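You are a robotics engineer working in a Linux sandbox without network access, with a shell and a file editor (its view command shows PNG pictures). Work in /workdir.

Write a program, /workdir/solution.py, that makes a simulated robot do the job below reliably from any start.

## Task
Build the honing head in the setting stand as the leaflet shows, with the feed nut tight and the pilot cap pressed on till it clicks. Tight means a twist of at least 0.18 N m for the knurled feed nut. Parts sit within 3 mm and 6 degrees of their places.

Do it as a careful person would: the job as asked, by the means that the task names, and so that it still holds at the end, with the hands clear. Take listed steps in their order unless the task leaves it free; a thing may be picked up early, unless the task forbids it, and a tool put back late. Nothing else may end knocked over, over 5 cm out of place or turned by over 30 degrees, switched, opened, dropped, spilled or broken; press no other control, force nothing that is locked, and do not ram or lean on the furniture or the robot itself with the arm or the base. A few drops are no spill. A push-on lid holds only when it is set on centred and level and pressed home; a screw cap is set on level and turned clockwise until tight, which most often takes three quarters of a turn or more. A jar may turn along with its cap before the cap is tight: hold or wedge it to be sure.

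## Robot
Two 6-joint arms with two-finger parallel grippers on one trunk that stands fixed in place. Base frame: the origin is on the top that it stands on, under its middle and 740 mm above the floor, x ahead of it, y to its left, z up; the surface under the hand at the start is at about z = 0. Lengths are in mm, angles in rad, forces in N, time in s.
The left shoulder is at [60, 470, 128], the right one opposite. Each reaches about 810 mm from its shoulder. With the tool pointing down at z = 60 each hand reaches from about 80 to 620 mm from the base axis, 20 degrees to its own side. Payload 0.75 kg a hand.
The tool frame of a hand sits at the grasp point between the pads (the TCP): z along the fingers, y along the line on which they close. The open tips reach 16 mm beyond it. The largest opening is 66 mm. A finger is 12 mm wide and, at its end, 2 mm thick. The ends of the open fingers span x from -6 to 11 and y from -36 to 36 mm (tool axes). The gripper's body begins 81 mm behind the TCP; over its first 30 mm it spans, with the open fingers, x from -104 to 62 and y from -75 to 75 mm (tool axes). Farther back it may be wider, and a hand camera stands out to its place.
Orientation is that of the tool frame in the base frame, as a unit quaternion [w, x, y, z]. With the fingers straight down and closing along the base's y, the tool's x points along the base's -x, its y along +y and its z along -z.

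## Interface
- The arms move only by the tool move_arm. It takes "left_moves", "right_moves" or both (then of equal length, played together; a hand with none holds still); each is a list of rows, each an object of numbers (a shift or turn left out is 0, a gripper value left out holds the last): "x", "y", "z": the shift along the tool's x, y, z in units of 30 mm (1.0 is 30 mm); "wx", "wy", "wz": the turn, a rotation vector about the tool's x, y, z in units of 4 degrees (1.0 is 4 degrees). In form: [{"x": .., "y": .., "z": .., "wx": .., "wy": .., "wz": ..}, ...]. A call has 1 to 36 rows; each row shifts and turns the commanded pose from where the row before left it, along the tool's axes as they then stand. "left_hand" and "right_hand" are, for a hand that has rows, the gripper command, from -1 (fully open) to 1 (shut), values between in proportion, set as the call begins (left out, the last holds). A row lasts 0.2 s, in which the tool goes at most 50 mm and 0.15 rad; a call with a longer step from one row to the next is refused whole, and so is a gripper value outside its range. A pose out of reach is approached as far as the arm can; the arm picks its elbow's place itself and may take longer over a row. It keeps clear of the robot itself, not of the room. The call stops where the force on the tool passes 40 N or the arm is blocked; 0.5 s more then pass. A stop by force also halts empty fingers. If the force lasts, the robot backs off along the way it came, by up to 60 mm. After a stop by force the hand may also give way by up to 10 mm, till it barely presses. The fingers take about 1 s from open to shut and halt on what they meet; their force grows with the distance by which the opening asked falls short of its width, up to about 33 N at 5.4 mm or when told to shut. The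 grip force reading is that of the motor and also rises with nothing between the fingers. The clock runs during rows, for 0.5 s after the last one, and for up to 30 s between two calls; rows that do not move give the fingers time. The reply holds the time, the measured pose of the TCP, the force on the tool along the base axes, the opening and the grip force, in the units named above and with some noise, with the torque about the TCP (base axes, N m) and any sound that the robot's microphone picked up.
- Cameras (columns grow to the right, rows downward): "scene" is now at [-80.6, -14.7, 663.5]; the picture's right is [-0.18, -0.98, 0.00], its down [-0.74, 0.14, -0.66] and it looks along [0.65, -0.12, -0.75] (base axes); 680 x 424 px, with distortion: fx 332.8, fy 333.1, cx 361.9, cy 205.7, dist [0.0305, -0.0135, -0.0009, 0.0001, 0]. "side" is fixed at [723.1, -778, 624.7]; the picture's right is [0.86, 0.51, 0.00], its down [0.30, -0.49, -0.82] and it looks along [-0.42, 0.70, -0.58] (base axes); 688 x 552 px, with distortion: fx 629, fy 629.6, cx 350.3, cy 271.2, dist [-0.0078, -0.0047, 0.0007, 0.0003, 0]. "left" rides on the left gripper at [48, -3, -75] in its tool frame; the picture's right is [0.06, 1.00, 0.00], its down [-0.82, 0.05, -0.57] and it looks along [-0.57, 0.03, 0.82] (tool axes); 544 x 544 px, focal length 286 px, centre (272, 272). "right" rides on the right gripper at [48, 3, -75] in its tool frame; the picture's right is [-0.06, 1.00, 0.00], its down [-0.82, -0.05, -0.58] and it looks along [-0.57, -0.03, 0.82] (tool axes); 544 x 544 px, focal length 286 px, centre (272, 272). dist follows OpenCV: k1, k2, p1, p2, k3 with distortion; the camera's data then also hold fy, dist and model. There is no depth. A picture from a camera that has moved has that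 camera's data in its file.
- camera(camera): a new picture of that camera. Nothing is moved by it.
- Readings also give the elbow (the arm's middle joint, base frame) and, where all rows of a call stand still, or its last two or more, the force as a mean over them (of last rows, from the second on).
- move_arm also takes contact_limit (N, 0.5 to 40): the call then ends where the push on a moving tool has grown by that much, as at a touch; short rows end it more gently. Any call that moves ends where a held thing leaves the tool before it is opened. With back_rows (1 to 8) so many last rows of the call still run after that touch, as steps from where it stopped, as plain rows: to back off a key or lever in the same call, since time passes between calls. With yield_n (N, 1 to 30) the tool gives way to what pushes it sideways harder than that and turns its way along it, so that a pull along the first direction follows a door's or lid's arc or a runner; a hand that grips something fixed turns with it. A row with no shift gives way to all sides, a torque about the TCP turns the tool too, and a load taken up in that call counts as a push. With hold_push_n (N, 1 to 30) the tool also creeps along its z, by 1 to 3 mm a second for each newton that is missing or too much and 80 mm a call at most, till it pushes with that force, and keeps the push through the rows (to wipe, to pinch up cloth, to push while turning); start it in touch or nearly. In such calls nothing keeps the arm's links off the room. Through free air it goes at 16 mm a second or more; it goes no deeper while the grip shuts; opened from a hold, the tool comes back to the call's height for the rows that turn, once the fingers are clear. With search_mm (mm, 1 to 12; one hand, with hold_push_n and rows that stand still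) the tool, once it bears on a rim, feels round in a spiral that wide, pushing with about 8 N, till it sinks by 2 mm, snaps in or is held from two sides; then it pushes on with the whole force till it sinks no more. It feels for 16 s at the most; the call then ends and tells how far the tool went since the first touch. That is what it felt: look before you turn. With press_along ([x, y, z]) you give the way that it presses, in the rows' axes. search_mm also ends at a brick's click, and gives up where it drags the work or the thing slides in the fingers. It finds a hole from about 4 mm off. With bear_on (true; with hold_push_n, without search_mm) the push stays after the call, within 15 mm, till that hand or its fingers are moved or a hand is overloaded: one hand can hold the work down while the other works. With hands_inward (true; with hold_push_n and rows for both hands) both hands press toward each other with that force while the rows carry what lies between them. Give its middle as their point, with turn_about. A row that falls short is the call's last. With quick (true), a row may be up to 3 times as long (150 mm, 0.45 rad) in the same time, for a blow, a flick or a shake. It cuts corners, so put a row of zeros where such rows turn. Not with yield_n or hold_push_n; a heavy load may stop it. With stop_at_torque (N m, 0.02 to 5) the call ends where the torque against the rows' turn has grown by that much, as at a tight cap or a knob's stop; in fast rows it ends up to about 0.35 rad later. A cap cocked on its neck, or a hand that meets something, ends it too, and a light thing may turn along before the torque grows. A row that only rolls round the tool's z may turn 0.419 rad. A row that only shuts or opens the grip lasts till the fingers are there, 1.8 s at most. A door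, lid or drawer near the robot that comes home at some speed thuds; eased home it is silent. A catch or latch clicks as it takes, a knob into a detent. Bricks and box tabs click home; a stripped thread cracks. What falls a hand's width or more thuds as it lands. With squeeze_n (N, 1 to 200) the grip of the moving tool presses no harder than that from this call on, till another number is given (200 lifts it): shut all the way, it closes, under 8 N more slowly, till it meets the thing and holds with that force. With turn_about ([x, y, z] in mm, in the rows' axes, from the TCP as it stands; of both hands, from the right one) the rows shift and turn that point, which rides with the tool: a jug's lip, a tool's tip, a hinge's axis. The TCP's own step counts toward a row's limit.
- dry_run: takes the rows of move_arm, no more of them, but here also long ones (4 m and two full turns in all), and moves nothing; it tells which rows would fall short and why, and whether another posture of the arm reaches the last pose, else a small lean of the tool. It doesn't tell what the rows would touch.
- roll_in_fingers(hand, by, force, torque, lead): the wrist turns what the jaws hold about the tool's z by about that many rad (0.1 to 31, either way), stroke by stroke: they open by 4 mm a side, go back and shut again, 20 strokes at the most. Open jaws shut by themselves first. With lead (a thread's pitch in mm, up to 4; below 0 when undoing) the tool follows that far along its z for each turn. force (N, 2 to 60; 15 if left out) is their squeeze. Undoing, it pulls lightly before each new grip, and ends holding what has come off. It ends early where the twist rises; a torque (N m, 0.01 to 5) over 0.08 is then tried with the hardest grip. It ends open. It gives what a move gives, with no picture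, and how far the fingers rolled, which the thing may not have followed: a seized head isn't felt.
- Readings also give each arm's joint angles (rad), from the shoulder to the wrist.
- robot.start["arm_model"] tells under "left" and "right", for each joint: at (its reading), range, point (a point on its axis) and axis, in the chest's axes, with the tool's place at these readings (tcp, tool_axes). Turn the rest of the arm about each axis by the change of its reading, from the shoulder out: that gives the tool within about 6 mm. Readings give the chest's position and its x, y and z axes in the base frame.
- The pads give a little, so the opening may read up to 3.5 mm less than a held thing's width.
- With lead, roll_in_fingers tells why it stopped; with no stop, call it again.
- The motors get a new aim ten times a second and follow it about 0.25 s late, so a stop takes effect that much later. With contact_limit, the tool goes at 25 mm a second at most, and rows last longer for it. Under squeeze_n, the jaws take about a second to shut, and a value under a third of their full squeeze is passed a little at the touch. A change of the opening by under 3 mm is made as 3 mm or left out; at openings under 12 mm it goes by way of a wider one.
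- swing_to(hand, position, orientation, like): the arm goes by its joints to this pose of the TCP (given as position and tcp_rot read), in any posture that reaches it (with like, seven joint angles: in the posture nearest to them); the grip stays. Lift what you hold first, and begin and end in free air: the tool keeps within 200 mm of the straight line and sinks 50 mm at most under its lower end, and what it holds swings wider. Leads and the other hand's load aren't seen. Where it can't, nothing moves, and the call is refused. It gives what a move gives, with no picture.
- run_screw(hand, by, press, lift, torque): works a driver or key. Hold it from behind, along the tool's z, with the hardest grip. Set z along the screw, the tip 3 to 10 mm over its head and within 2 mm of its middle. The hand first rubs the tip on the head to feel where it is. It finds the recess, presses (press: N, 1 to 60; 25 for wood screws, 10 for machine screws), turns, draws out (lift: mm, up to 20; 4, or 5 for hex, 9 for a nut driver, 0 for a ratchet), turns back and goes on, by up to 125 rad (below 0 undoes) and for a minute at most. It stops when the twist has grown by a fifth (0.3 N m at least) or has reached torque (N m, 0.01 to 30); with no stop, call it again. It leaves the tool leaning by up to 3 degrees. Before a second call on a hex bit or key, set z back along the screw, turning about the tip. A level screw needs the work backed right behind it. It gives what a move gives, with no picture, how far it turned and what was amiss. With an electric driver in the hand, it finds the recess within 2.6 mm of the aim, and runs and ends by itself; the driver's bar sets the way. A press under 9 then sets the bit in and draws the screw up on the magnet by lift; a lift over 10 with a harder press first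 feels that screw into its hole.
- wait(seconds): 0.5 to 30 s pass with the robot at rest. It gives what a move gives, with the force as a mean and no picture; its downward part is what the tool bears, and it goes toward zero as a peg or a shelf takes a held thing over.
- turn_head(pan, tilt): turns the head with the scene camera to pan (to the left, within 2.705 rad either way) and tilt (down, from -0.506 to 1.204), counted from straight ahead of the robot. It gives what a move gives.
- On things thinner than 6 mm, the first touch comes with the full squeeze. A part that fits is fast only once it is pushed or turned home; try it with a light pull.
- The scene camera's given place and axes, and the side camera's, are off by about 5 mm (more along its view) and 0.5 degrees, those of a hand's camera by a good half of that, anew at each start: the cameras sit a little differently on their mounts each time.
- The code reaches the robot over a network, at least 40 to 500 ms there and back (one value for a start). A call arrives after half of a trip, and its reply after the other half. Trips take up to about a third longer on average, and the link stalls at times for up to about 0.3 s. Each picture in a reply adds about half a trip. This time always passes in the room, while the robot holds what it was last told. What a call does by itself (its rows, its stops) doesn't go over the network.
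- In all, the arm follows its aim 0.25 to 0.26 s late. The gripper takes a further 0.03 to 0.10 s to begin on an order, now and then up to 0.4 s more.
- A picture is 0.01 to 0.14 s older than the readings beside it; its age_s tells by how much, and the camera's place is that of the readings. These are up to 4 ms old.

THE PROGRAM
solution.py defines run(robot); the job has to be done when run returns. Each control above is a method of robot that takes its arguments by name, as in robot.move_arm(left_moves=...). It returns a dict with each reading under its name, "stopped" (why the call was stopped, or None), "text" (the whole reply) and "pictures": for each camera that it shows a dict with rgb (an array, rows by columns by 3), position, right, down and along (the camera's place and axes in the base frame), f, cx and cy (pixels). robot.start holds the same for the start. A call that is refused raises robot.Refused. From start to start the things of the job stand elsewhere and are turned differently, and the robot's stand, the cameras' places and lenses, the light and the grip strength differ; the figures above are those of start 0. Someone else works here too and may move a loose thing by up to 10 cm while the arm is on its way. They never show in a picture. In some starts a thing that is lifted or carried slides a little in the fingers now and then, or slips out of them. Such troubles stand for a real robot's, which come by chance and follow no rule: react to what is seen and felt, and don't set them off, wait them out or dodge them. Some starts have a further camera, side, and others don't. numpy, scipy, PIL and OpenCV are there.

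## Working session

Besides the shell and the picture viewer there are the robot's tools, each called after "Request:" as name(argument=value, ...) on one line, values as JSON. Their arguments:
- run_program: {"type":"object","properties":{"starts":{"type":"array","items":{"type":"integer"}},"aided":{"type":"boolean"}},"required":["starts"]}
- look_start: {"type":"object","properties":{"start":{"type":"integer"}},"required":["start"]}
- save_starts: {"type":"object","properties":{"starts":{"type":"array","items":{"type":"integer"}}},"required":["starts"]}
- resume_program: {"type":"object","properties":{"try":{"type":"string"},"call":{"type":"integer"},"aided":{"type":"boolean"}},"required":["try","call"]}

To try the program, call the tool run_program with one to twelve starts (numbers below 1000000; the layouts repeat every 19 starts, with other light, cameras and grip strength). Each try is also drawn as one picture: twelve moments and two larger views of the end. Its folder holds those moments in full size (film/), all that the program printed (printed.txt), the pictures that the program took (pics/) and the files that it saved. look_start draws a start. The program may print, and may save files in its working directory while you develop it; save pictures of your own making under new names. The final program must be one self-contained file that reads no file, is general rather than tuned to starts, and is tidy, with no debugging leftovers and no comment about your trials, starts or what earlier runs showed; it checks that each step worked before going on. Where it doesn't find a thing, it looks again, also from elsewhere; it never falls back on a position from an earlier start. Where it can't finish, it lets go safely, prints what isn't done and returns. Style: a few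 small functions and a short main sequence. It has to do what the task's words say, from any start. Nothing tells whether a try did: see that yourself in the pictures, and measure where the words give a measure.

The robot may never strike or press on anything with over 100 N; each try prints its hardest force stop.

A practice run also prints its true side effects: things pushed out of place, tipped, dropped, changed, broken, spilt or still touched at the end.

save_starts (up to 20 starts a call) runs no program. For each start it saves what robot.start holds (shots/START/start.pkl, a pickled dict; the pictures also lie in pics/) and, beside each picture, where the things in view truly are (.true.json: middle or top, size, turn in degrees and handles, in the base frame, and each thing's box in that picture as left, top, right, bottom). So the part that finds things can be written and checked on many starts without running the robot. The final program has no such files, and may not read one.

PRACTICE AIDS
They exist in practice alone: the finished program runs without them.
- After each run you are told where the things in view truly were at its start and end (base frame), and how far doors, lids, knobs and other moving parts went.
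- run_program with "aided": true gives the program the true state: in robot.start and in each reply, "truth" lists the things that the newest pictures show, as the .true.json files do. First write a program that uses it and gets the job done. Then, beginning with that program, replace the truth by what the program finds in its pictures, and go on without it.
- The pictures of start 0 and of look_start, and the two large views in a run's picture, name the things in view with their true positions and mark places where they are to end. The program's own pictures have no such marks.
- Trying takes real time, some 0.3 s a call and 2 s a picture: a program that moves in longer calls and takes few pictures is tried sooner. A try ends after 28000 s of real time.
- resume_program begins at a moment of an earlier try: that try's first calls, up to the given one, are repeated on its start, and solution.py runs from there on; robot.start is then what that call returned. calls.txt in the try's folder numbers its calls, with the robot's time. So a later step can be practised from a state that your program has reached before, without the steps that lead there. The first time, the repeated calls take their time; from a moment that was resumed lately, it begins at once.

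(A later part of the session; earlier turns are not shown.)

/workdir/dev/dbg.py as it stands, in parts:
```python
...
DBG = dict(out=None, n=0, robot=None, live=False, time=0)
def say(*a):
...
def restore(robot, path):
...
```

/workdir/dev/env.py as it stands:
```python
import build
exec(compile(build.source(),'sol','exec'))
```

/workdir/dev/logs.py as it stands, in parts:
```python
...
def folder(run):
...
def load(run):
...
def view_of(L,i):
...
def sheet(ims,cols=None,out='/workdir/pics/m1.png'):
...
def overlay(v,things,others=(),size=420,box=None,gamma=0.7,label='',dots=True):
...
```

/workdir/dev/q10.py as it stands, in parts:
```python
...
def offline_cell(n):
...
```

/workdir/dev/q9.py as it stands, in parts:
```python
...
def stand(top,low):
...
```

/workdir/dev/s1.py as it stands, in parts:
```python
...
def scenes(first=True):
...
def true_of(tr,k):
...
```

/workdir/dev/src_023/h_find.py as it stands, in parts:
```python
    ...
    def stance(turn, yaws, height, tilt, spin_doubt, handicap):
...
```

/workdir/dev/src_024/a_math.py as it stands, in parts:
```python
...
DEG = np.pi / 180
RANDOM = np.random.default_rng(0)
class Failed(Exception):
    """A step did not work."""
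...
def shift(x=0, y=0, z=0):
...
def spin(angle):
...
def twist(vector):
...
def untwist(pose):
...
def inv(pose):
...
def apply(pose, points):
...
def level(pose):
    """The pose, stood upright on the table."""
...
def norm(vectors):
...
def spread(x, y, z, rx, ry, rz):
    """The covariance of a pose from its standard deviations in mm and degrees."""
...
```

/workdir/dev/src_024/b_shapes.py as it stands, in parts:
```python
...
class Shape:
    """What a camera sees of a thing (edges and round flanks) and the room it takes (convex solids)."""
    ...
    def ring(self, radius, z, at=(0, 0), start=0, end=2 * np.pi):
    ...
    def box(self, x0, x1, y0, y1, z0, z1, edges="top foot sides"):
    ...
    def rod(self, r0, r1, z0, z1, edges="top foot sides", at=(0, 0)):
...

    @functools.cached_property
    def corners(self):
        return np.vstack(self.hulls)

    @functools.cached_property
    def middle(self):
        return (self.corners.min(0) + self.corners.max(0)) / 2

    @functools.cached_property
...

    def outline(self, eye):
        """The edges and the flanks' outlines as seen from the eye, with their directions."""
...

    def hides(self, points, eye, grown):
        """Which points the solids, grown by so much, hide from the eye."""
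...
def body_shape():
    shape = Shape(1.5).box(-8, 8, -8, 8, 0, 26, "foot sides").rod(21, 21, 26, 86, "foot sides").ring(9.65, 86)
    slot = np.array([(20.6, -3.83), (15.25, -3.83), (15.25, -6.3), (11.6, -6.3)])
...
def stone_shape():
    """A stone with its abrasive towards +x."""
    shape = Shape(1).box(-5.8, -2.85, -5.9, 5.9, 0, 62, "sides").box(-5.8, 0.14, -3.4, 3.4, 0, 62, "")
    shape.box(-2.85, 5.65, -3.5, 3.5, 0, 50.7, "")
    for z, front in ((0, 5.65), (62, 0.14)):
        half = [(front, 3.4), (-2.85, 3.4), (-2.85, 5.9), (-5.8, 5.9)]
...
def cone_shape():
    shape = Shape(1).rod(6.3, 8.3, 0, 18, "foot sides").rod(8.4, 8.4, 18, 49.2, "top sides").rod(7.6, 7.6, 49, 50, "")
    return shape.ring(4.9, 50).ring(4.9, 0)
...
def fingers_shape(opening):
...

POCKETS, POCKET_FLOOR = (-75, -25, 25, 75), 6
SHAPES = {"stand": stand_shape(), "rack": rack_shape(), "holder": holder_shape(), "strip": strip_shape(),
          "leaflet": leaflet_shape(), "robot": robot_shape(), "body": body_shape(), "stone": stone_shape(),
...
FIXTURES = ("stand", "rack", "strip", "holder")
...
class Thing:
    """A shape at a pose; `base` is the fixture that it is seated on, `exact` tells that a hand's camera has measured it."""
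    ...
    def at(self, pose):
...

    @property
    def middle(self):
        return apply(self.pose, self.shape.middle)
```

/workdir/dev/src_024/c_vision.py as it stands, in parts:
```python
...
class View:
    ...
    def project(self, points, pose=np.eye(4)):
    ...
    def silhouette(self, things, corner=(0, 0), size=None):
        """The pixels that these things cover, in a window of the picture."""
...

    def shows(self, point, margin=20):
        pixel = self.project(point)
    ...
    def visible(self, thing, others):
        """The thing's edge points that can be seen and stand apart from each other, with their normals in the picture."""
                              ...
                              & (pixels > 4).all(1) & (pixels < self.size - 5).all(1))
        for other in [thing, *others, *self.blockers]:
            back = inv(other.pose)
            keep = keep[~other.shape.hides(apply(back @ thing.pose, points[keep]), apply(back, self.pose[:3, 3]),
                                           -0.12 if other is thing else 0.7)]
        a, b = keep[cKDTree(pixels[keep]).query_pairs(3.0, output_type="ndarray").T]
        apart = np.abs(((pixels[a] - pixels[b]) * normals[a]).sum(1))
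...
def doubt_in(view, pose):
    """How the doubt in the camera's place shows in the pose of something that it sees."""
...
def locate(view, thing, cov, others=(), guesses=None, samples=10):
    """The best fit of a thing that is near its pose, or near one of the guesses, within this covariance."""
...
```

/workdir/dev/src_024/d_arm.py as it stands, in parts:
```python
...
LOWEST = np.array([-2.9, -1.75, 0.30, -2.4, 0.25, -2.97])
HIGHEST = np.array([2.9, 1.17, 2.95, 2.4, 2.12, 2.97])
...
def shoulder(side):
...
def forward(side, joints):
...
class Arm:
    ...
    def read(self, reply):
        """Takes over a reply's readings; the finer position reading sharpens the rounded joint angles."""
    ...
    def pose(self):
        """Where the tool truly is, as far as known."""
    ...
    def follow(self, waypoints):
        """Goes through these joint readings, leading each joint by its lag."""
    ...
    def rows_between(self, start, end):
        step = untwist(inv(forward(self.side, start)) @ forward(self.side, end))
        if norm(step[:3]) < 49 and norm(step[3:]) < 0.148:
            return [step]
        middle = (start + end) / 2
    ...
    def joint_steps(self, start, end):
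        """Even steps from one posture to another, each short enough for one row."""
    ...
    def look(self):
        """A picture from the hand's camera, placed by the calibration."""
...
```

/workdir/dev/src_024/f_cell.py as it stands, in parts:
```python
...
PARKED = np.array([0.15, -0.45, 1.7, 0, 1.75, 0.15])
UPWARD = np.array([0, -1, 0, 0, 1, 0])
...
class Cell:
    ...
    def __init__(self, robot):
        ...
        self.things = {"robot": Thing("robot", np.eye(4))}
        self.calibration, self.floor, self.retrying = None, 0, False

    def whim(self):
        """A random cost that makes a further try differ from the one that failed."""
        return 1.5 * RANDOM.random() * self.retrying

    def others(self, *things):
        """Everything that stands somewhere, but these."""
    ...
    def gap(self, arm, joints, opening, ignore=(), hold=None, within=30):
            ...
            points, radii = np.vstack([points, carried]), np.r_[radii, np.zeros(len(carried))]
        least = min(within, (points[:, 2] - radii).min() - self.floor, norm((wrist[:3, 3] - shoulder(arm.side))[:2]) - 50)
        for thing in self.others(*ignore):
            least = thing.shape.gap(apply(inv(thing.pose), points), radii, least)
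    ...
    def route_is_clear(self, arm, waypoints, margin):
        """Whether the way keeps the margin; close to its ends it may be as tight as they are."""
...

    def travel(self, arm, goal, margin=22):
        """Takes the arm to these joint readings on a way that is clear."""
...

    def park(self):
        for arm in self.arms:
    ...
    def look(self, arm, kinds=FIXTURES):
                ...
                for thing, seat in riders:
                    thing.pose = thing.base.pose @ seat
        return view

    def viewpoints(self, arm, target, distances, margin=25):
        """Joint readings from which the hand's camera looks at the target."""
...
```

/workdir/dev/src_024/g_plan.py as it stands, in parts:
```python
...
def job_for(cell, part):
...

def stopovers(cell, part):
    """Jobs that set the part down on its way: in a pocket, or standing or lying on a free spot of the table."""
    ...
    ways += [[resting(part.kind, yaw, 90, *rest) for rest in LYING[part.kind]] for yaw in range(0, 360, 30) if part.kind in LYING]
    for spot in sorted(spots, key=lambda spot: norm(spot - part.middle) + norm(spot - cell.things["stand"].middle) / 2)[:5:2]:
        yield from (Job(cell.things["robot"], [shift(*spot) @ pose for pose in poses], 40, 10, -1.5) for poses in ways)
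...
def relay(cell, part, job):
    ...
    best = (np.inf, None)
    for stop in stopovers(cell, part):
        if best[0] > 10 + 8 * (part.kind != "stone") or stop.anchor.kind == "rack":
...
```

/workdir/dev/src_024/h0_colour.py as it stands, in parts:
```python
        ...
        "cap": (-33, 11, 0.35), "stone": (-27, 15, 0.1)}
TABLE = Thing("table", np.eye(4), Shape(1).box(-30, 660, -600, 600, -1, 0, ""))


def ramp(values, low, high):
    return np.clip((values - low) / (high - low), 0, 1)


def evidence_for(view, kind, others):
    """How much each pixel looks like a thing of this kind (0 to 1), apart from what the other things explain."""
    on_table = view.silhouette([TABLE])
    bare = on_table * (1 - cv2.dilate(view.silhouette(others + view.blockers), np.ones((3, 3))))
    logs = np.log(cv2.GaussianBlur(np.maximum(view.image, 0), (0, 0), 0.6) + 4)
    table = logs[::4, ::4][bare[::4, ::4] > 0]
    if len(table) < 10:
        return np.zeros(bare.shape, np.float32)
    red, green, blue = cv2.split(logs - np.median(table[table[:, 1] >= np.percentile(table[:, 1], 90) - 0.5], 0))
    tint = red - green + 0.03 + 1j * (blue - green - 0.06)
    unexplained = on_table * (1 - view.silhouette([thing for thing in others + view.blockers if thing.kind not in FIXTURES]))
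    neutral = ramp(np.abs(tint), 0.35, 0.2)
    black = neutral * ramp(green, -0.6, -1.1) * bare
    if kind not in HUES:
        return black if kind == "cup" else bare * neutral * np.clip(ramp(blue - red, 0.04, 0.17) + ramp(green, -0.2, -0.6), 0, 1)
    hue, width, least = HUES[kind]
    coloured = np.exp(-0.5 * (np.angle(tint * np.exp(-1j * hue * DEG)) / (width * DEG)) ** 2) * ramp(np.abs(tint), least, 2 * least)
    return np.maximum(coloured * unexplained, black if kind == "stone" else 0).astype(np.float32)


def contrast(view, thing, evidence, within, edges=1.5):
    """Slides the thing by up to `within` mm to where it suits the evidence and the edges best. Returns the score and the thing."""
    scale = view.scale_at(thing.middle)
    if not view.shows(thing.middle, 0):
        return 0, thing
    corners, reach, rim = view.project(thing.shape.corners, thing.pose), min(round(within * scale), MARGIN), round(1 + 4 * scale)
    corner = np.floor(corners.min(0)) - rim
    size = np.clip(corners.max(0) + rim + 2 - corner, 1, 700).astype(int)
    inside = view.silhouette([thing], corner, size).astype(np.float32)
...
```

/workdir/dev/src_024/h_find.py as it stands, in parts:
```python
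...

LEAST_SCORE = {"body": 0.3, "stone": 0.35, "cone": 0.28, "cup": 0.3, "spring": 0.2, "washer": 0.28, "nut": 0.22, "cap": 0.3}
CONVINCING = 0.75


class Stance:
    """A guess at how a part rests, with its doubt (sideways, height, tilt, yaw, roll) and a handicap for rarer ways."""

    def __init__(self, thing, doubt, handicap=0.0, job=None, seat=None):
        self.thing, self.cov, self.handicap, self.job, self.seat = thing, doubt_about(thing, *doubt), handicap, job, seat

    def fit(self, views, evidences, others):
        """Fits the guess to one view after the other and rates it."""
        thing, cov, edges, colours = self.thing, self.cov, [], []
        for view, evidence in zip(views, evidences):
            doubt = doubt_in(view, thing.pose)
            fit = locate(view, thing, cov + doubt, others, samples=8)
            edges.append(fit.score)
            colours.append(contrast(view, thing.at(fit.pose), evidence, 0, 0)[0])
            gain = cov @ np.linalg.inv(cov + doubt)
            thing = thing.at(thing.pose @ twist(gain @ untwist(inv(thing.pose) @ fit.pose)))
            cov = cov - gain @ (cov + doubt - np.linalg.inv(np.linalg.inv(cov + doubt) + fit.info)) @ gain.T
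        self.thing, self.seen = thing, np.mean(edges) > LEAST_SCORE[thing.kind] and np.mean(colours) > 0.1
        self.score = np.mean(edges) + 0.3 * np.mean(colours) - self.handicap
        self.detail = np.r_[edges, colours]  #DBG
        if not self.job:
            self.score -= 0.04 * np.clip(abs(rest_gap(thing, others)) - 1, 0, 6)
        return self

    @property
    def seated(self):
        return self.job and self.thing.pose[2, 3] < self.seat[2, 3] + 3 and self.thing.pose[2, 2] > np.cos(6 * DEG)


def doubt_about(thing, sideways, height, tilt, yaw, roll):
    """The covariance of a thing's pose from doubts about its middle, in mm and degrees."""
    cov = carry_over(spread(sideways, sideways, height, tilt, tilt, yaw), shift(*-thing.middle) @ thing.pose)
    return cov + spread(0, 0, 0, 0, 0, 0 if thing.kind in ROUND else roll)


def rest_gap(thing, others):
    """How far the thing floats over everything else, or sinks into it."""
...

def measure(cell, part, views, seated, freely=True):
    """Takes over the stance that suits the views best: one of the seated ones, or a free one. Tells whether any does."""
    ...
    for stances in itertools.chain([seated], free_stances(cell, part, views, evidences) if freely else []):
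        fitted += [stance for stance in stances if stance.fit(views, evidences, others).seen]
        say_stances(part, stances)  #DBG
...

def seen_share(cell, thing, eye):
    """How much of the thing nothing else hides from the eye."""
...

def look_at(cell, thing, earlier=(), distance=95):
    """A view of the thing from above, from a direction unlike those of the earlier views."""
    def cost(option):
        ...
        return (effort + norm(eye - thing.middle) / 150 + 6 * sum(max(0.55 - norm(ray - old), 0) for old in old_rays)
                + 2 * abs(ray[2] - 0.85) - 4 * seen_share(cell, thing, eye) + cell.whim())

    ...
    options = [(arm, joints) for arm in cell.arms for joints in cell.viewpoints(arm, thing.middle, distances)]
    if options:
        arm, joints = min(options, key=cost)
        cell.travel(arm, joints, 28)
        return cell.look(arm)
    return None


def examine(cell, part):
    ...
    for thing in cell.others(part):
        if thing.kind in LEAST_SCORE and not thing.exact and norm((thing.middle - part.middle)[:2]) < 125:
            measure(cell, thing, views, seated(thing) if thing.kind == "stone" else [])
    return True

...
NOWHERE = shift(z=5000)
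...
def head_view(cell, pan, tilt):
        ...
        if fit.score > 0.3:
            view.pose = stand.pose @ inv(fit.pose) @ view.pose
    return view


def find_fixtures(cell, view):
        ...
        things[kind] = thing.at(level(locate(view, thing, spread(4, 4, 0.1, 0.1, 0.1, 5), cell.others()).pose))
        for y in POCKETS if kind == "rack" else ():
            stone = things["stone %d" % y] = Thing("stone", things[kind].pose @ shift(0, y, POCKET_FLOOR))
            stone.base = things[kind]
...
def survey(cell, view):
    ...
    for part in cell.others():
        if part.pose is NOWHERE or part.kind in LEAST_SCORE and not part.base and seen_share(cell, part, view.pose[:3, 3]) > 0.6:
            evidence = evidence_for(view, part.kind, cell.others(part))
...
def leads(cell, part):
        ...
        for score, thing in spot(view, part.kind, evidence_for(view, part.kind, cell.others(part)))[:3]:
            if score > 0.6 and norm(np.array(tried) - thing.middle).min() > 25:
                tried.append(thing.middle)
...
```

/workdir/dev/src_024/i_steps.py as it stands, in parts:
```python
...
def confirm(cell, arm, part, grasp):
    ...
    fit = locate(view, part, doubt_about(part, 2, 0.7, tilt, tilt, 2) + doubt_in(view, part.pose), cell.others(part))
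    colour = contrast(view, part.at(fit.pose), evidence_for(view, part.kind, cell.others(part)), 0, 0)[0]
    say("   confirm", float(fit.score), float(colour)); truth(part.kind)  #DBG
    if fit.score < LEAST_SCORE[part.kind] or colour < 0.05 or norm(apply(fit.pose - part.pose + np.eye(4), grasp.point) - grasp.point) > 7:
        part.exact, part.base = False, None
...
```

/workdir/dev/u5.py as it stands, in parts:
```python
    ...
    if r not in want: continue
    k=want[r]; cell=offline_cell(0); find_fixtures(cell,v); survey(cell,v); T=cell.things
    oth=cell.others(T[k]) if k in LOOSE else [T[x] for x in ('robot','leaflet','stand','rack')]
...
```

View /workdir/pics/m1.png

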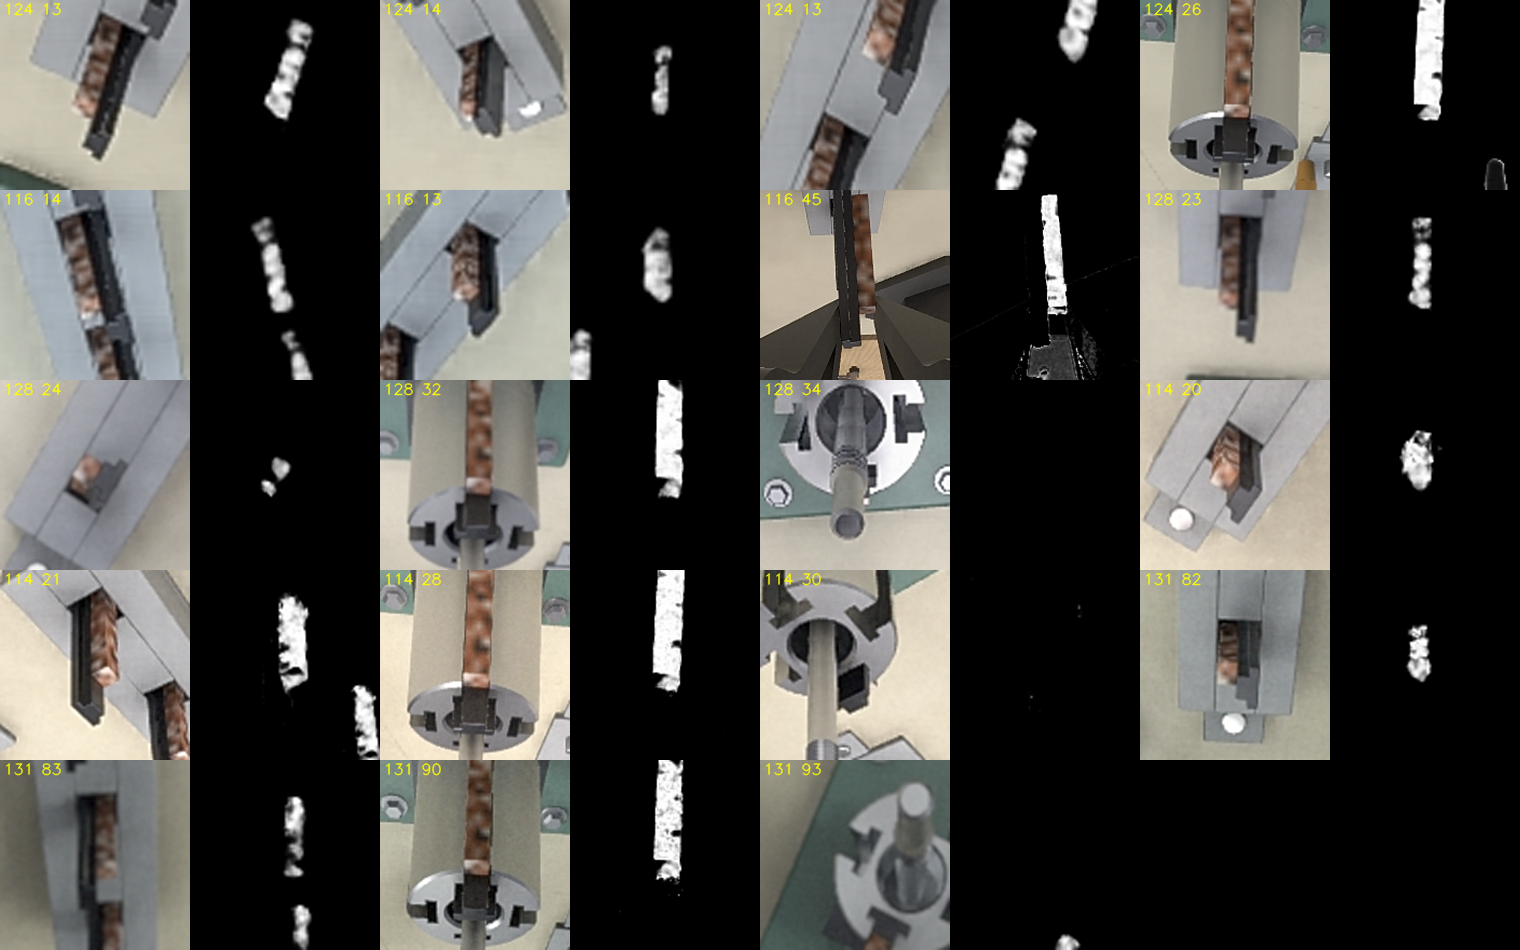

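```bash
cd /workdir/dev; cat > ed.py <<'E'
def edit(name,*pairs):
    p='/workdir/dev/src/'+name+'.py'; s=open(p).read()
    for a,b in zip(pairs[::2],pairs[1::2]):
        assert s.count(a)==1,(name,s.count(a),a[:70])
        s=s.replace(a,b)
    open(p,'w').write(s)
def between(name,start,end,new):
    p='/workdir/dev/src/'+name+'.py'; s=open(p).read(); i=s.index(start); j=s.index(end,i) if end else len(s)
    open(p,'w').write(s[:i]+new+s[j:])
E
python3 - <<'E'
from ed import *
edit('b_shapes','''    def outline(self, eye):''','''    @functools.cached_property
    def skin(self):
        """Points on the first solid, which is the one that bears the thing's colour."""
        faces = self.hulls[0][ConvexHull(self.hulls[0]).simplices]
        areas = norm(np.cross(faces[:, 1] - faces[:, 0], faces[:, 2] - faces[:, 0]))
        return (RANDOM.dirichlet((1, 1, 1), (200, 1)) @ RANDOM.choice(faces, 200, p=areas / areas.sum()))[:, 0]

    def outline(self, eye):''',
'''Shape(1.5).box(-8, 8, -8, 8, 0, 26, "foot sides").rod(21, 21, 26, 86, "foot sides").ring(9.65, 86)''',
'''Shape(1.5).rod(21, 21, 26, 86, "foot sides").box(-8, 8, -8, 8, 0, 26, "foot sides").ring(9.65, 86)''',
'''    shape = Shape(1).box(-5.8, -2.85, -5.9, 5.9, 0, 62, "sides").box(-5.8, 0.14, -3.4, 3.4, 0, 62, "")
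    shape.box(-2.85, 5.65, -3.5, 3.5, 0, 50.7, "")
''','''    shape = Shape(1).box(0.14, 5.65, -3.5, 3.5, 0, 50.7, "")
    shape.box(-5.8, -2.85, -5.9, 5.9, 0, 62, "sides").box(-5.8, 0.3, -3.4, 3.4, 0, 62, "")
''',
'''Shape(1).rod(6.3, 8.3, 0, 18, "foot sides").rod(8.4, 8.4, 18, 49.2, "top sides")''','''Shape(1).rod(8.4, 8.4, 18, 49.2, "top sides").rod(6.3, 8.3, 0, 18, "foot sides")''',
'''POCKETS, POCKET_FLOOR = (-75, -25, 25, 75), 6
SHAPES = {''','''POCKETS, POCKET_FLOOR, WALL = (-75, -25, 25, 75), 6, 445
SHAPES = {"table": Shape(1).box(-405, WALL - 10, -685, 685, -1, 0, ""),
          ''',
'''    @property
    def middle(self):
        return apply(self.pose, self.shape.middle)
''','''    @property
    def middle(self):
        return apply(self.pose, self.shape.middle)

    def in_sight(self, points, eye, others):
        """Which of these points of the thing neither it nor the others hide from the eye."""
        keep = np.arange(len(points))
        for other in [self, *others]:
            back = inv(other.pose)
            keep = keep[~other.shape.hides(apply(back @ self.pose, points[keep]), apply(back, eye), -0.12 if other is self else 0.7)]
        return keep
''')
edit('c_vision','''        for other in [thing, *others, *self.blockers]:
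            back = inv(other.pose)
            keep = keep[~other.shape.hides(apply(back @ thing.pose, points[keep]), apply(back, self.pose[:3, 3]),
                                           -0.12 if other is thing else 0.7)]
''','''        keep = keep[thing.in_sight(points[keep], self.pose[:3, 3], [*others, *self.blockers])]
''')
edit('d_arm','''        step = untwist(inv(forward(self.side, start)) @ forward(self.side, end))
        if norm(step[:3]) < 49 and norm(step[3:]) < 0.148:
''','''        """Rows that are short enough for the robot, and for the shoulder, which lifts a stretched or laden arm slowly."""
        step = untwist(inv(forward(self.side, start)) @ forward(self.side, end))
        lift = (start[1] - end[1]) * max(np.sin(start[1]), 0) * (3 if self.hold and self.hold.part.kind == "body" else 1)
        if norm(step[:3]) < 49 and norm(step[3:]) < 0.148 and lift < 0.05:
''')
edit('f_cell','''        self.calibration, self.floor, self.retrying = None, 0, False
''','''        self.calibration, self.floor, self.retrying = None, 0, False

    @property
    def table(self):
        """The table round the stand, with a wall at its far edge."""
        return Thing("table", level(self.things["stand"].pose) if "stand" in self.things else shift(300))
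''',
'''        least = min(within, (points[:, 2] - radii).min() - self.floor, norm((wrist[:3, 3] - shoulder(arm.side))[:2]) - 50)
''','''        least = min(within, (points[:, 2] - radii).min() - self.floor, norm((wrist[:3, 3] - shoulder(arm.side))[:2]) - 50,
                    WALL - (apply(inv(self.table.pose), points)[:, 0] + radii).max())
''',
'''                    thing.pose = thing.base.pose @ seat
        return view
''','''                    thing.pose = thing.base.pose @ seat
        view.balance(self.table, self.others())
        return view
''')
edit('c_vision','''    def shows(self, point, margin=20):''','''    def balance(self, table, things):
        """Notes where the table shows, and each pixel's colour as compared with the bare table's."""
        self.on_table = self.silhouette([table])
        bare = self.on_table > self.silhouette(things + self.blockers)
        logs = np.log(cv2.GaussianBlur(np.maximum(self.image, 0), (0, 0), 0.6) + 4)
        samples = logs[bare if bare.sum() > 200 else ~bare][::15]
        self.tones = logs - np.median(samples[samples[:, 1] >= np.percentile(samples[:, 1], 90) - 0.5], 0)

    def shows(self, point, margin=20):''')
between('h0_colour','TABLE = Thing(','def contrast(','''

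def ramp(values, low, high):
    return np.clip((values - low) / (high - low), 0, 1)


def likeness(view, kind):
    """How much each pixel has the colour of things of this kind (0 to 1)."""
    red, green, blue = cv2.split(view.tones)
    tint = red - green + 0.03 + 1j * (blue - green - 0.06)
    if kind in HUES:
        hue, width, least = HUES[kind]
        return np.exp(-0.5 * (np.angle(tint * np.exp(-1j * hue * DEG)) / (width * DEG)) ** 2) * ramp(np.abs(tint), least, 2 * least)
    shade = ramp(green, -0.6, -1.1) if kind == "cup" else np.minimum(ramp(blue - red, 0.04, 0.17) + ramp(green, -0.2, -0.6), 1)
    return shade * ramp(np.abs(tint), 0.35, 0.2)


def evidence_for(view, kind, others):
    """The likeness on the table, apart from what the other things explain."""
    explained = view.silhouette([thing for thing in others + view.blockers if kind not in HUES or thing.kind not in FIXTURES])
    return np.float32(likeness(view, kind) * (view.on_table > cv2.dilate(explained, np.ones((1 if kind in HUES else 3,) * 2))))


def on_skin(view, thing, evidence, others):
    """The evidence at those points of the thing's coloured skin that the camera sees."""
    skin = thing.shape.skin[thing.in_sight(thing.shape.skin, view.pose[:3, 3], others + view.blockers)]
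    pixels = np.round(view.project(skin, thing.pose)).astype(int)
    columns, rows = pixels[((pixels >= 0) & (pixels < view.size)).all(1)].T
    return evidence[rows, columns]


''')
between('h_find','LEAST_SCORE =','def doubt_about','''LEAST_SCORE = {"body": 0.3, "stone": 0.35, "cone": 0.28, "cup": 0.3, "spring": 0.2, "washer": 0.28, "nut": 0.22, "cap": 0.3}
CONVINCING = 0.7


def colour_match(sights, others, seated):
    """How well the colours suit these (view, thing, evidence) sights; a loose grey thing has to stand out from the table."""
    if seated or sights[0][1].kind in HUES:
        return np.concatenate([[0.4] * 4] + [on_skin(view, thing, likeness(view, thing.kind) if seated else evidence, others)
                                             for view, thing, evidence in sights]).mean()
    return np.mean([contrast(*sight, 0, 0)[0] for sight in sights])


class Stance:
    """A guess at how a part rests, with its doubt (sideways, height, tilt, yaw, roll) and a handicap for rarer ways."""

    def __init__(self, thing, doubt, handicap=0.0, job=None, seat=None):
        self.thing, self.cov, self.handicap, self.job, self.seat = thing, doubt_about(thing, *doubt), handicap, job, seat

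    def fit(self, views, evidences, others):
        """Fits the guess to one view after the other and rates it."""
        thing, cov, edges, sights = self.thing, self.cov, [], []
        for view, evidence in zip(views, evidences):
            doubt = doubt_in(view, thing.pose)
            fit = locate(view, thing, cov + doubt, others, samples=8)
            edges.append(fit.score)
            sights.append((view, thing.at(fit.pose), evidence))
            gain = cov @ np.linalg.inv(cov + doubt)
            thing = thing.at(thing.pose @ twist(gain @ untwist(inv(thing.pose) @ fit.pose)))
            cov = cov - gain @ (cov + doubt - np.linalg.inv(np.linalg.inv(cov + doubt) + fit.info)) @ gain.T
        colour = colour_match(sights, others, self.job)
        self.thing, self.score = thing, np.mean(edges) + 0.3 * colour - self.handicap
        self.detail = np.r_[edges, colour]  #DBG
        if not self.job:
            self.score -= 0.04 * np.clip(abs(rest_gap(thing, others)) - 1, 0, 6)
        self.seen = np.mean(edges) > LEAST_SCORE[thing.kind] and colour > 0.22
        return self

    @property
    def seated(self):
        return self.job and self.thing.pose[2, 3] < self.seat[2, 3] + 3 and self.thing.pose[2, 2] > np.cos(6 * DEG)


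''')
edit('h_find','''def measure(cell, part, views, seated, freely=True):''','''def measure(cell, part, views, seated, freely=True, least=0.38):''',
'''if stance.fit(views, evidences, others).seen]''','''if stance.fit(views, evidences, others).seen and stance.score > least]''')
between('h_find','def seen_share','def look_at','''def seen_share(thing, eye, others):
    """About how much of what the thing can show of its colour is seen from the eye."""
    return len(thing.in_sight(thing.shape.skin[:60], eye, others)) / 25


''')
edit('h_find','''- 4 * seen_share(cell, thing, eye) + cell.whim())''','''- 4 * min(seen_share(thing, eye, cell.others(thing)), 0.8) + cell.whim())''',
'''    if options:
        arm, joints = min(options, key=cost)
        cell.travel(arm, joints, 28)
        return cell.look(arm)
    return None
''','''    for arm, joints in sorted(options, key=cost)[:5]:
        if cell.route(arm, joints, 28):
            cell.travel(arm, joints, 28)
            return cell.look(arm)
    return None
''',
'''        if thing.kind in LEAST_SCORE and not thing.exact and norm((thing.middle - part.middle)[:2]) < 125:
            measure(cell, thing, views, seated(thing) if thing.kind == "stone" else [])
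''','''        if not thing.exact and norm((thing.middle - part.middle)[:2]) < 125 and thing.kind in (*LOOSE, part.kind):
            measure(cell, thing, views, seated(thing) if thing.base else [], not thing.base, 0.55)
''',
'''seen_share(cell, part, view.pose[:3, 3]) > 0.6:''','''seen_share(part, view.pose[:3, 3], cell.others(part)) > 0.6:''',
'''            view.pose = stand.pose @ inv(fit.pose) @ view.pose
''','''            view.pose = stand.pose @ inv(fit.pose) @ view.pose
    view.balance(cell.table, cell.others())
''',
'''things[kind].pose @ shift(0, y, POCKET_FLOOR))''','''things[kind].pose @ shift(0, y, POCKET_FLOOR) @ spin(np.pi))''',
'''        for y in POCKETS if kind''','''        view.balance(cell.table, cell.others())
        for y in POCKETS if kind''')
between('f_cell','    def travel(','    def park(','''    def route(self, arm, goal, margin):
        """Waypoints of a clear way to these joint readings, or None."""
        start = arm.goal
        detours = [[]] + [[start + a * UPWARD, goal + b * UPWARD]
                          for a, b in sorted(itertools.product((0, 0.15, 0.3, 0.5), repeat=2), key=sum)[1:]]
        detours += [[via + 0.3 * UPWARD + RANDOM.normal(0, 0.3, 6) for via in (start, goal)] for _ in range(60)]
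        for vias in detours:
            corners = [start, *(np.clip(via, LOWEST, HIGHEST) for via in vias), goal]
            waypoints = np.vstack([start] + [arm.joint_steps(a, b) for a, b in zip(corners, corners[1:])])
            if self.route_is_clear(arm, waypoints, margin):
                return [*waypoints[1:], goal]
        return None

    def travel(self, arm, goal, margin=22):
        """Takes the arm to these joint readings on a way that is clear, with the other arm parked."""
        for other in self.arms:
            if other is not arm and other.goal is not PARKED and goal is not PARKED:
                self.travel(other, PARKED)
        waypoints = goal is not None and (self.route(arm, goal, margin) or self.route(arm, goal, margin / 2))
        if not waypoints:
            raise Failed("no clear way for the %s arm" % arm.side)
        say("   travel", arm.side, len(waypoints), goal)  #DBG
        arm.follow(waypoints)

''')
edit('g_plan','''norm(spot - cell.things["stand"].middle) / 2)[:5:2]:''','''norm(spot - cell.things["stand"].middle) / 2)[:most:2]:''',
'''def stopovers(cell, part):''','''def stopovers(cell, part, most=None):''','''    for stop in stopovers(cell, part):''','''    for stop in stopovers(cell, part, 5):''')
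edit('i_steps','''    colour = contrast(view, part.at(fit.pose), evidence_for(view, part.kind, cell.others(part)), 0, 0)[0]
''','''    colour = colour_match([(view, part.at(fit.pose), evidence_for(view, part.kind, cell.others(part)))], cell.others(part), part.base)
''','colour < 0.05 or','colour < 0.15 or')
E
cat > u3.py <<'E'
from s1 import *
from q10 import offline_cell
for r,v,tr in scenes():
    t0=time.process_time(); cell=offline_cell(0); v.balance(cell.table,cell.others())
    find_fixtures(cell,v); t1=time.process_time(); survey(cell,v); T=cell.things
    off=(T['stand'].middle-true_of(tr,'stand'))[:2]
    s='%-6s off%4d%4d'%(r,*off)
    for k in ('rack','strip','holder'):
        s+='|%s%3d'%(k[:2],norm((T[k].middle-true_of(tr,k))[:2]-off-(np.array([10,-10]) if k=='holder' else 0)))
    for k in LOOSE:
        s+='|%s%4.0f%s'%(k[:3],norm((T[k].middle-true_of(tr,k))[:2]-off),'L' if T[k].pose[2,2]<0.5 else ' ')
    print(s,'%.1f %.1f'%(t1-t0,time.process_time()-t1))
E
export OMP_NUM_THREADS=1; python3 u3.py
```

```text
21_0   off  -2   3|ra  1|st  2|ho  2|cap   1 |spr   4 |con  17L|was  20 |cup   2 |bod   4 |nut   4  2.0 1.7
22_14  off  -8  -1|ra  4|st  4|ho  2|cap   4 |spr   5 |con   4 |was   8 |cup   2 |bod   1L|nut   2  1.6 0.9
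22_5   off  -7   7|ra  0|st  2|ho  1|cap   2L|spr   1 |con  13 |was   5 |cup   3 |bod   7 |nut   4  2.1 1.7
22_10  off  -6  -2|ra  1|st  2|ho  0|cap   3L|spr   2L|con  24L|was   7 |cup   1 |bod   4 |nut   3  1.7 1.5
22_4   off  -6   0|ra  2|st  3|ho  2|cap   2L|spr   3L|con   3 |was  15 |cup   1 |bod   2 |nut   5  2.0 1.8
22_17  off   2   0|ra  3|st  1|ho  3|cap   3L|spr   0 |con   3 |was  13 |cup   2 |bod   3 |nut   2  1.8 1.6
22_1   off   5   3|ra  1|st  3|ho  1|cap   3L|spr   6 |con   5 |was  22 |cup   4 |bod 990L|nut   0  1.7 1.3
22_11  off   0  14|ra  4|st  2|ho  4|cap   2 |spr   1L|con   4 |was  18 |cup   4 |bod   3 |nut   2  2.0 1.6
22_13  off   6  -5|ra  1|st  5|ho  0|cap   1L|spr   1 |con   4 |was  13 |cup   2 |bod   2 |nut   3  1.9 1.6
22_16  off  -6   5|ra  3|st  4|ho  3|cap   0L|spr   2L|con   3 |was   8 |cup   2 |bod  11 |nut   2  1.8 1.5
23_21  off   3   3|ra  3|st  1|ho  3|cap   2 |spr   2 |con   1 |was  16 |cup   2 |bod   4 |nut   2  1.7 1.7
23_22  off   2   0|ra  2|st  1|ho  3|cap   3L|spr   2 |con   2 |was  19 |cup   2 |bod   2 |nut   2  1.9 1.6
23_25  off   3   2|ra  2|st  2|ho  2|cap   3L|spr   5L|con   4 |was  22 |cup   3 |bod   3 |nut   3  1.8 1.6
23_26  off -14   1|ra  2|st  1|ho  1|cap   2L|spr   2L|con   1 |was  19 |cup   1 |bod   5 |nut   2  1.9 1.6
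23_27  off -10   4|ra  1|st  1|ho  0|cap   2L|spr   1L|con   2 |was  14 |cup   2 |bod   1 |nut   3  1.7 1.2
23_28  off   1   3|ra  4|st  5|ho  3|cap   7L|spr   3 |con   9L|was  12 |cup   2 |bod   5 |nut   5  1.9 1.5
23_31  off  -4  -6|ra  0|st  4|ho  1|cap   3L|spr   2L|con   1 |was  13 |cup   3 |bod   1 |nut   2  1.9 1.6
23_34  off   2   4|ra  3|st  6|ho  2|cap 168 |spr   7 |con   2 |was  13 |cup   9 |bod   2 |nut   8  1.9 1.3
23_37  off  -6   0|ra  2|st  2|ho  2|cap   1L|spr   0 |con   3 |was  12 |cup   2 |bod   2 |nut   2  1.5 1.2
23_19  off   0   4|ra  2|st  0|ho  1|cap   3L|spr   1 |con  21L|was  17 |cup   1 |bod   0 |nut   3  1.7 1.2
```

```bash
cd /workdir/dev; sed -i 's/cell=offline_cell(0); find_fixtures/cell=offline_cell(0); v.balance(cell.table,cell.others()); find_fixtures/' u5.py; export OMP_NUM_THREADS=1; python3 u5.py 22_1:body 23_27:body 22_16:body 23_34:cap | awk 'c[$1]++<3'
```

```text
22_1 body 0.65 [ 678.64 -755.79   21.  ] 6.123233995736766e-17
22_1 body 0.64 [207.42 134.72  21.  ] 6.123233995736766e-17
22_1 body 0.51 [ 155.04 -480.67   21.  ] 6.123233995736766e-17
22_16 body 1.09 [417.33  20.7   78.  ] 1.0
22_16 body 0.76 [ 643.58 -294.82   21.  ] 6.123233995736766e-17
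22_16 body 0.60 [  -2.37 -377.98   21.  ] 6.123233995736766e-17
23_27 body 1.13 [119.49  76.26  78.  ] 1.0
23_27 body 0.63 [  66.13 -709.2    21.  ] 6.123233995736766e-17
23_27 body 0.52 [  -1.86 -382.15   21.  ] 6.123233995736766e-17
23_34 cap 0.67 [ 300.08 -140.18    9.  ] 1.0
```

```bash
cd /workdir/dev; sed -i 's/box(-405, WALL - 10, -685, 685, -1, 0, "")/box(-400, WALL - 25, -620, 620, -1, 0, "")/' src/b_shapes.py; sed -i 's/if score > 0.6 and norm(np.array(tried)/if score > 0.55 and norm(np.array(tried)/' src/h_find.py; cat > rp.py <<'E'
from logs import *
import env,os,re
from q10 import offline_cell
def cell_at(run,pat,idx=0):
    f=sorted(glob.glob(folder(run)+'/cp_*%s.pkl'%pat))
    if len(f)<=idx or not f: return None
    class R: pass
    cell=restore(R(),f[idx]); cell.call=int(re.search(r'cp_(\d+)',f[idx])[1])
    for t in cell.things.values():
        if t.pose[2,3]==5000: t.pose=NOWHERE
    return cell
def pics_by_call(L):
    n=0; out=[]
    for x in L:
        if x[0]=='call': n=x[1]
        if x[0]=='pic': out.append((n,x[1],x[2]))
    return out
def hand_view(L,i,cell):
    v=view_of(L,i); F=[x for x in L if x[0]=='fit' and x[1]==i]
    if F: v.pose=F[-1][10]
    v.doubt=spread(.7,.7,.7,.2,.2,.2); v.blockers=[Thing('fingers',v.tool,fingers_shape(round(v.opening,1)))] if v.tool is not None else []
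    v.balance(cell.table,cell.others()); return v
E
cat > u10.py <<'E'
from rp import *
got=[]; env.say_stances=lambda part,st: got.extend(st)
yaw=lambda s:np.arctan2(s.thing.pose[1,0],s.thing.pose[0,0])/DEG
for s in (124,116,128,114,131,115,118,119,122,126,129):
    r='24_%d'%s; L=load(r); P=pics_by_call(L); cell=cell_at(r,'body')
    ids=[i for n,i,c in P if n>=cell.call and c!='scene'][:2]; views=[hand_view(L,i,cell) for i in ids]; line='%d'%s
    for p in [t for t in cell.others() if t.kind=='stone']:
        job=pockets_for(cell,p); got.clear()
        st=[x for x in seat_stances(p,job,job.seats) if norm((x.thing.middle-p.middle)[:2])<30]
        if not st: line+=' | -'; continue
        ok=measure(cell,p,views,st,False,0.55); g=sorted(got,key=lambda s:-s.score); o=[x for x in g if abs((yaw(x)-yaw(g[0])+180)%360-180)>30][0]
        line+=' | %d %4d %.2f c%.2f (%.2f c%.2f)'%(ok,yaw(g[0]),g[0].score,g[0].detail[-1],o.score,o.detail[-1])
    cell=cell_at(r,'again')
    if cell:
        i=[i for n,i,c in P if n<=cell.call][-1]; v=hand_view(L,i,cell); p=[t for t in cell.others() if t.kind=='stone' and t.pose[2,3]>40][0]; job=job_for(cell,p); got.clear()
        measure(cell,p,[v],list(seat_stances(p,job,job.seats)),False); line+='\n      slot: '+' '.join('%.2f(c%.2f,z%.0f,%d)'%(x.score,x.detail[-1],x.thing.pose[2,3],yaw(x)) for x in sorted(got,key=lambda s:-s.score)[:7])
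    print(line,flush=True)
E
export OMP_NUM_THREADS=1; python3 u10.py
```

```text
124 | 1  -90 0.89 c0.40 (0.75 c0.40) | 1  -90 0.81 c0.49 (0.77 c0.67) | 1  179 0.82 c0.63 (0.54 c0.44) | 1  179 0.79 c0.61 (0.49 c0.18)
      slot: 0.71(c0.68,z48,90) 0.66(c0.69,z53,90) 0.60(c0.64,z56,89) 0.30(c0.27,z79,91) 0.28(c0.40,z48,-90) 0.25(c0.03,z101,91) 0.23(c0.11,z48,0)
116 | 1 -179 0.82 c0.59 (0.48 c0.03) | 1 -179 0.73 c0.50 (0.54 c0.45) | 1 -179 0.84 c0.72 (0.57 c0.43) | 0    0 0.12 c0.40 (0.12 c0.40)
128 | 1 -177 0.62 c0.33 (0.49 c0.36) | 1 -178 0.58 c0.37 (0.51 c0.20) | 1 -179 0.74 c0.57 (0.61 c0.40) | 0    1 0.12 c0.40 (0.12 c0.40)
      slot: 0.71(c0.62,z48,91) 0.62(c0.54,z55,91) 0.59(c0.50,z57,91) 0.47(c0.40,z67,-88) 0.45(c0.43,z66,91) 0.35(c0.27,z48,2) 0.32(c0.20,z86,90)
114 | 1 -179 0.88 c0.73 (0.55 c0.46) | 1  179 0.88 c0.63 (0.71 c0.57) | 1   90 0.94 c0.61 (0.81 c0.53) | 0   89 0.51 c0.40 (0.44 c0.53)
      slot: 0.74(c0.65,z48,91) 0.67(c0.64,z50,91) 0.63(c0.62,z56,91) 0.50(c0.40,z48,2) 0.41(c0.34,z78,91) 0.35(c0.05,z99,90) 0.32(c0.40,z49,1)Traceback (most recent call last):
  File "/workdir/dev/u10.py", line 15, in <module>
    i=[i for n,i,c in P if n<=cell.call][-1]; v=hand_view(L,i,cell); p=[t for t in cell.others() if t.kind=='stone' and t.pose[2,3]>40][0]; job=job_for(cell,p); got.clear()
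                                                                       ~~~~~~~~~~~~~~~~~~~~~~~~~~~~~~~~~~~~~~~~~~~~~~~~~~~~~~~~~~~~~~~~^^^
IndexError: list index out of range
```

```bash
cd /workdir/dev; cat > u11.py <<'E'
from rp import *
got=[]; env.say_stances=lambda part,st: got.extend(st); ims=[]
yaw=lambda s:np.arctan2(s.thing.pose[1,0],s.thing.pose[0,0])/DEG
for s,k in ((124,0),(124,1),(114,2),(128,1)):
    r='24_%d'%s; L=load(r); P=pics_by_call(L); cell=cell_at(r,'body')
    ids=[i for n,i,c in P if n>=cell.call and c!='scene'][:2]; views=[hand_view(L,i,cell) for i in ids]
    p=[t for t in cell.others() if t.kind=='stone'][k]; job=pockets_for(cell,p); got.clear()
    st=[x for x in seat_stances(p,job,job.seats) if norm((x.thing.middle-p.middle)[:2])<30]
    measure(cell,p,views,st,False,0.55); g=sorted(got,key=lambda s:-s.score); o=[x for x in g if abs((yaw(x)-yaw(g[0])+180)%360-180)>30][0]
    for x in (g[0],o):
        for j,v in enumerate(views): ims.append(overlay(v,[x.thing],cell.others(p),200,label='%d y%d %.2f n%d'%(s,yaw(x),x.detail[j],len(v.visible(x.thing,cell.others(p))[0]))))
sheet(ims,8)
E
export OMP_NUM_THREADS=1; python3 u11.py
```

```text
(no output)
```

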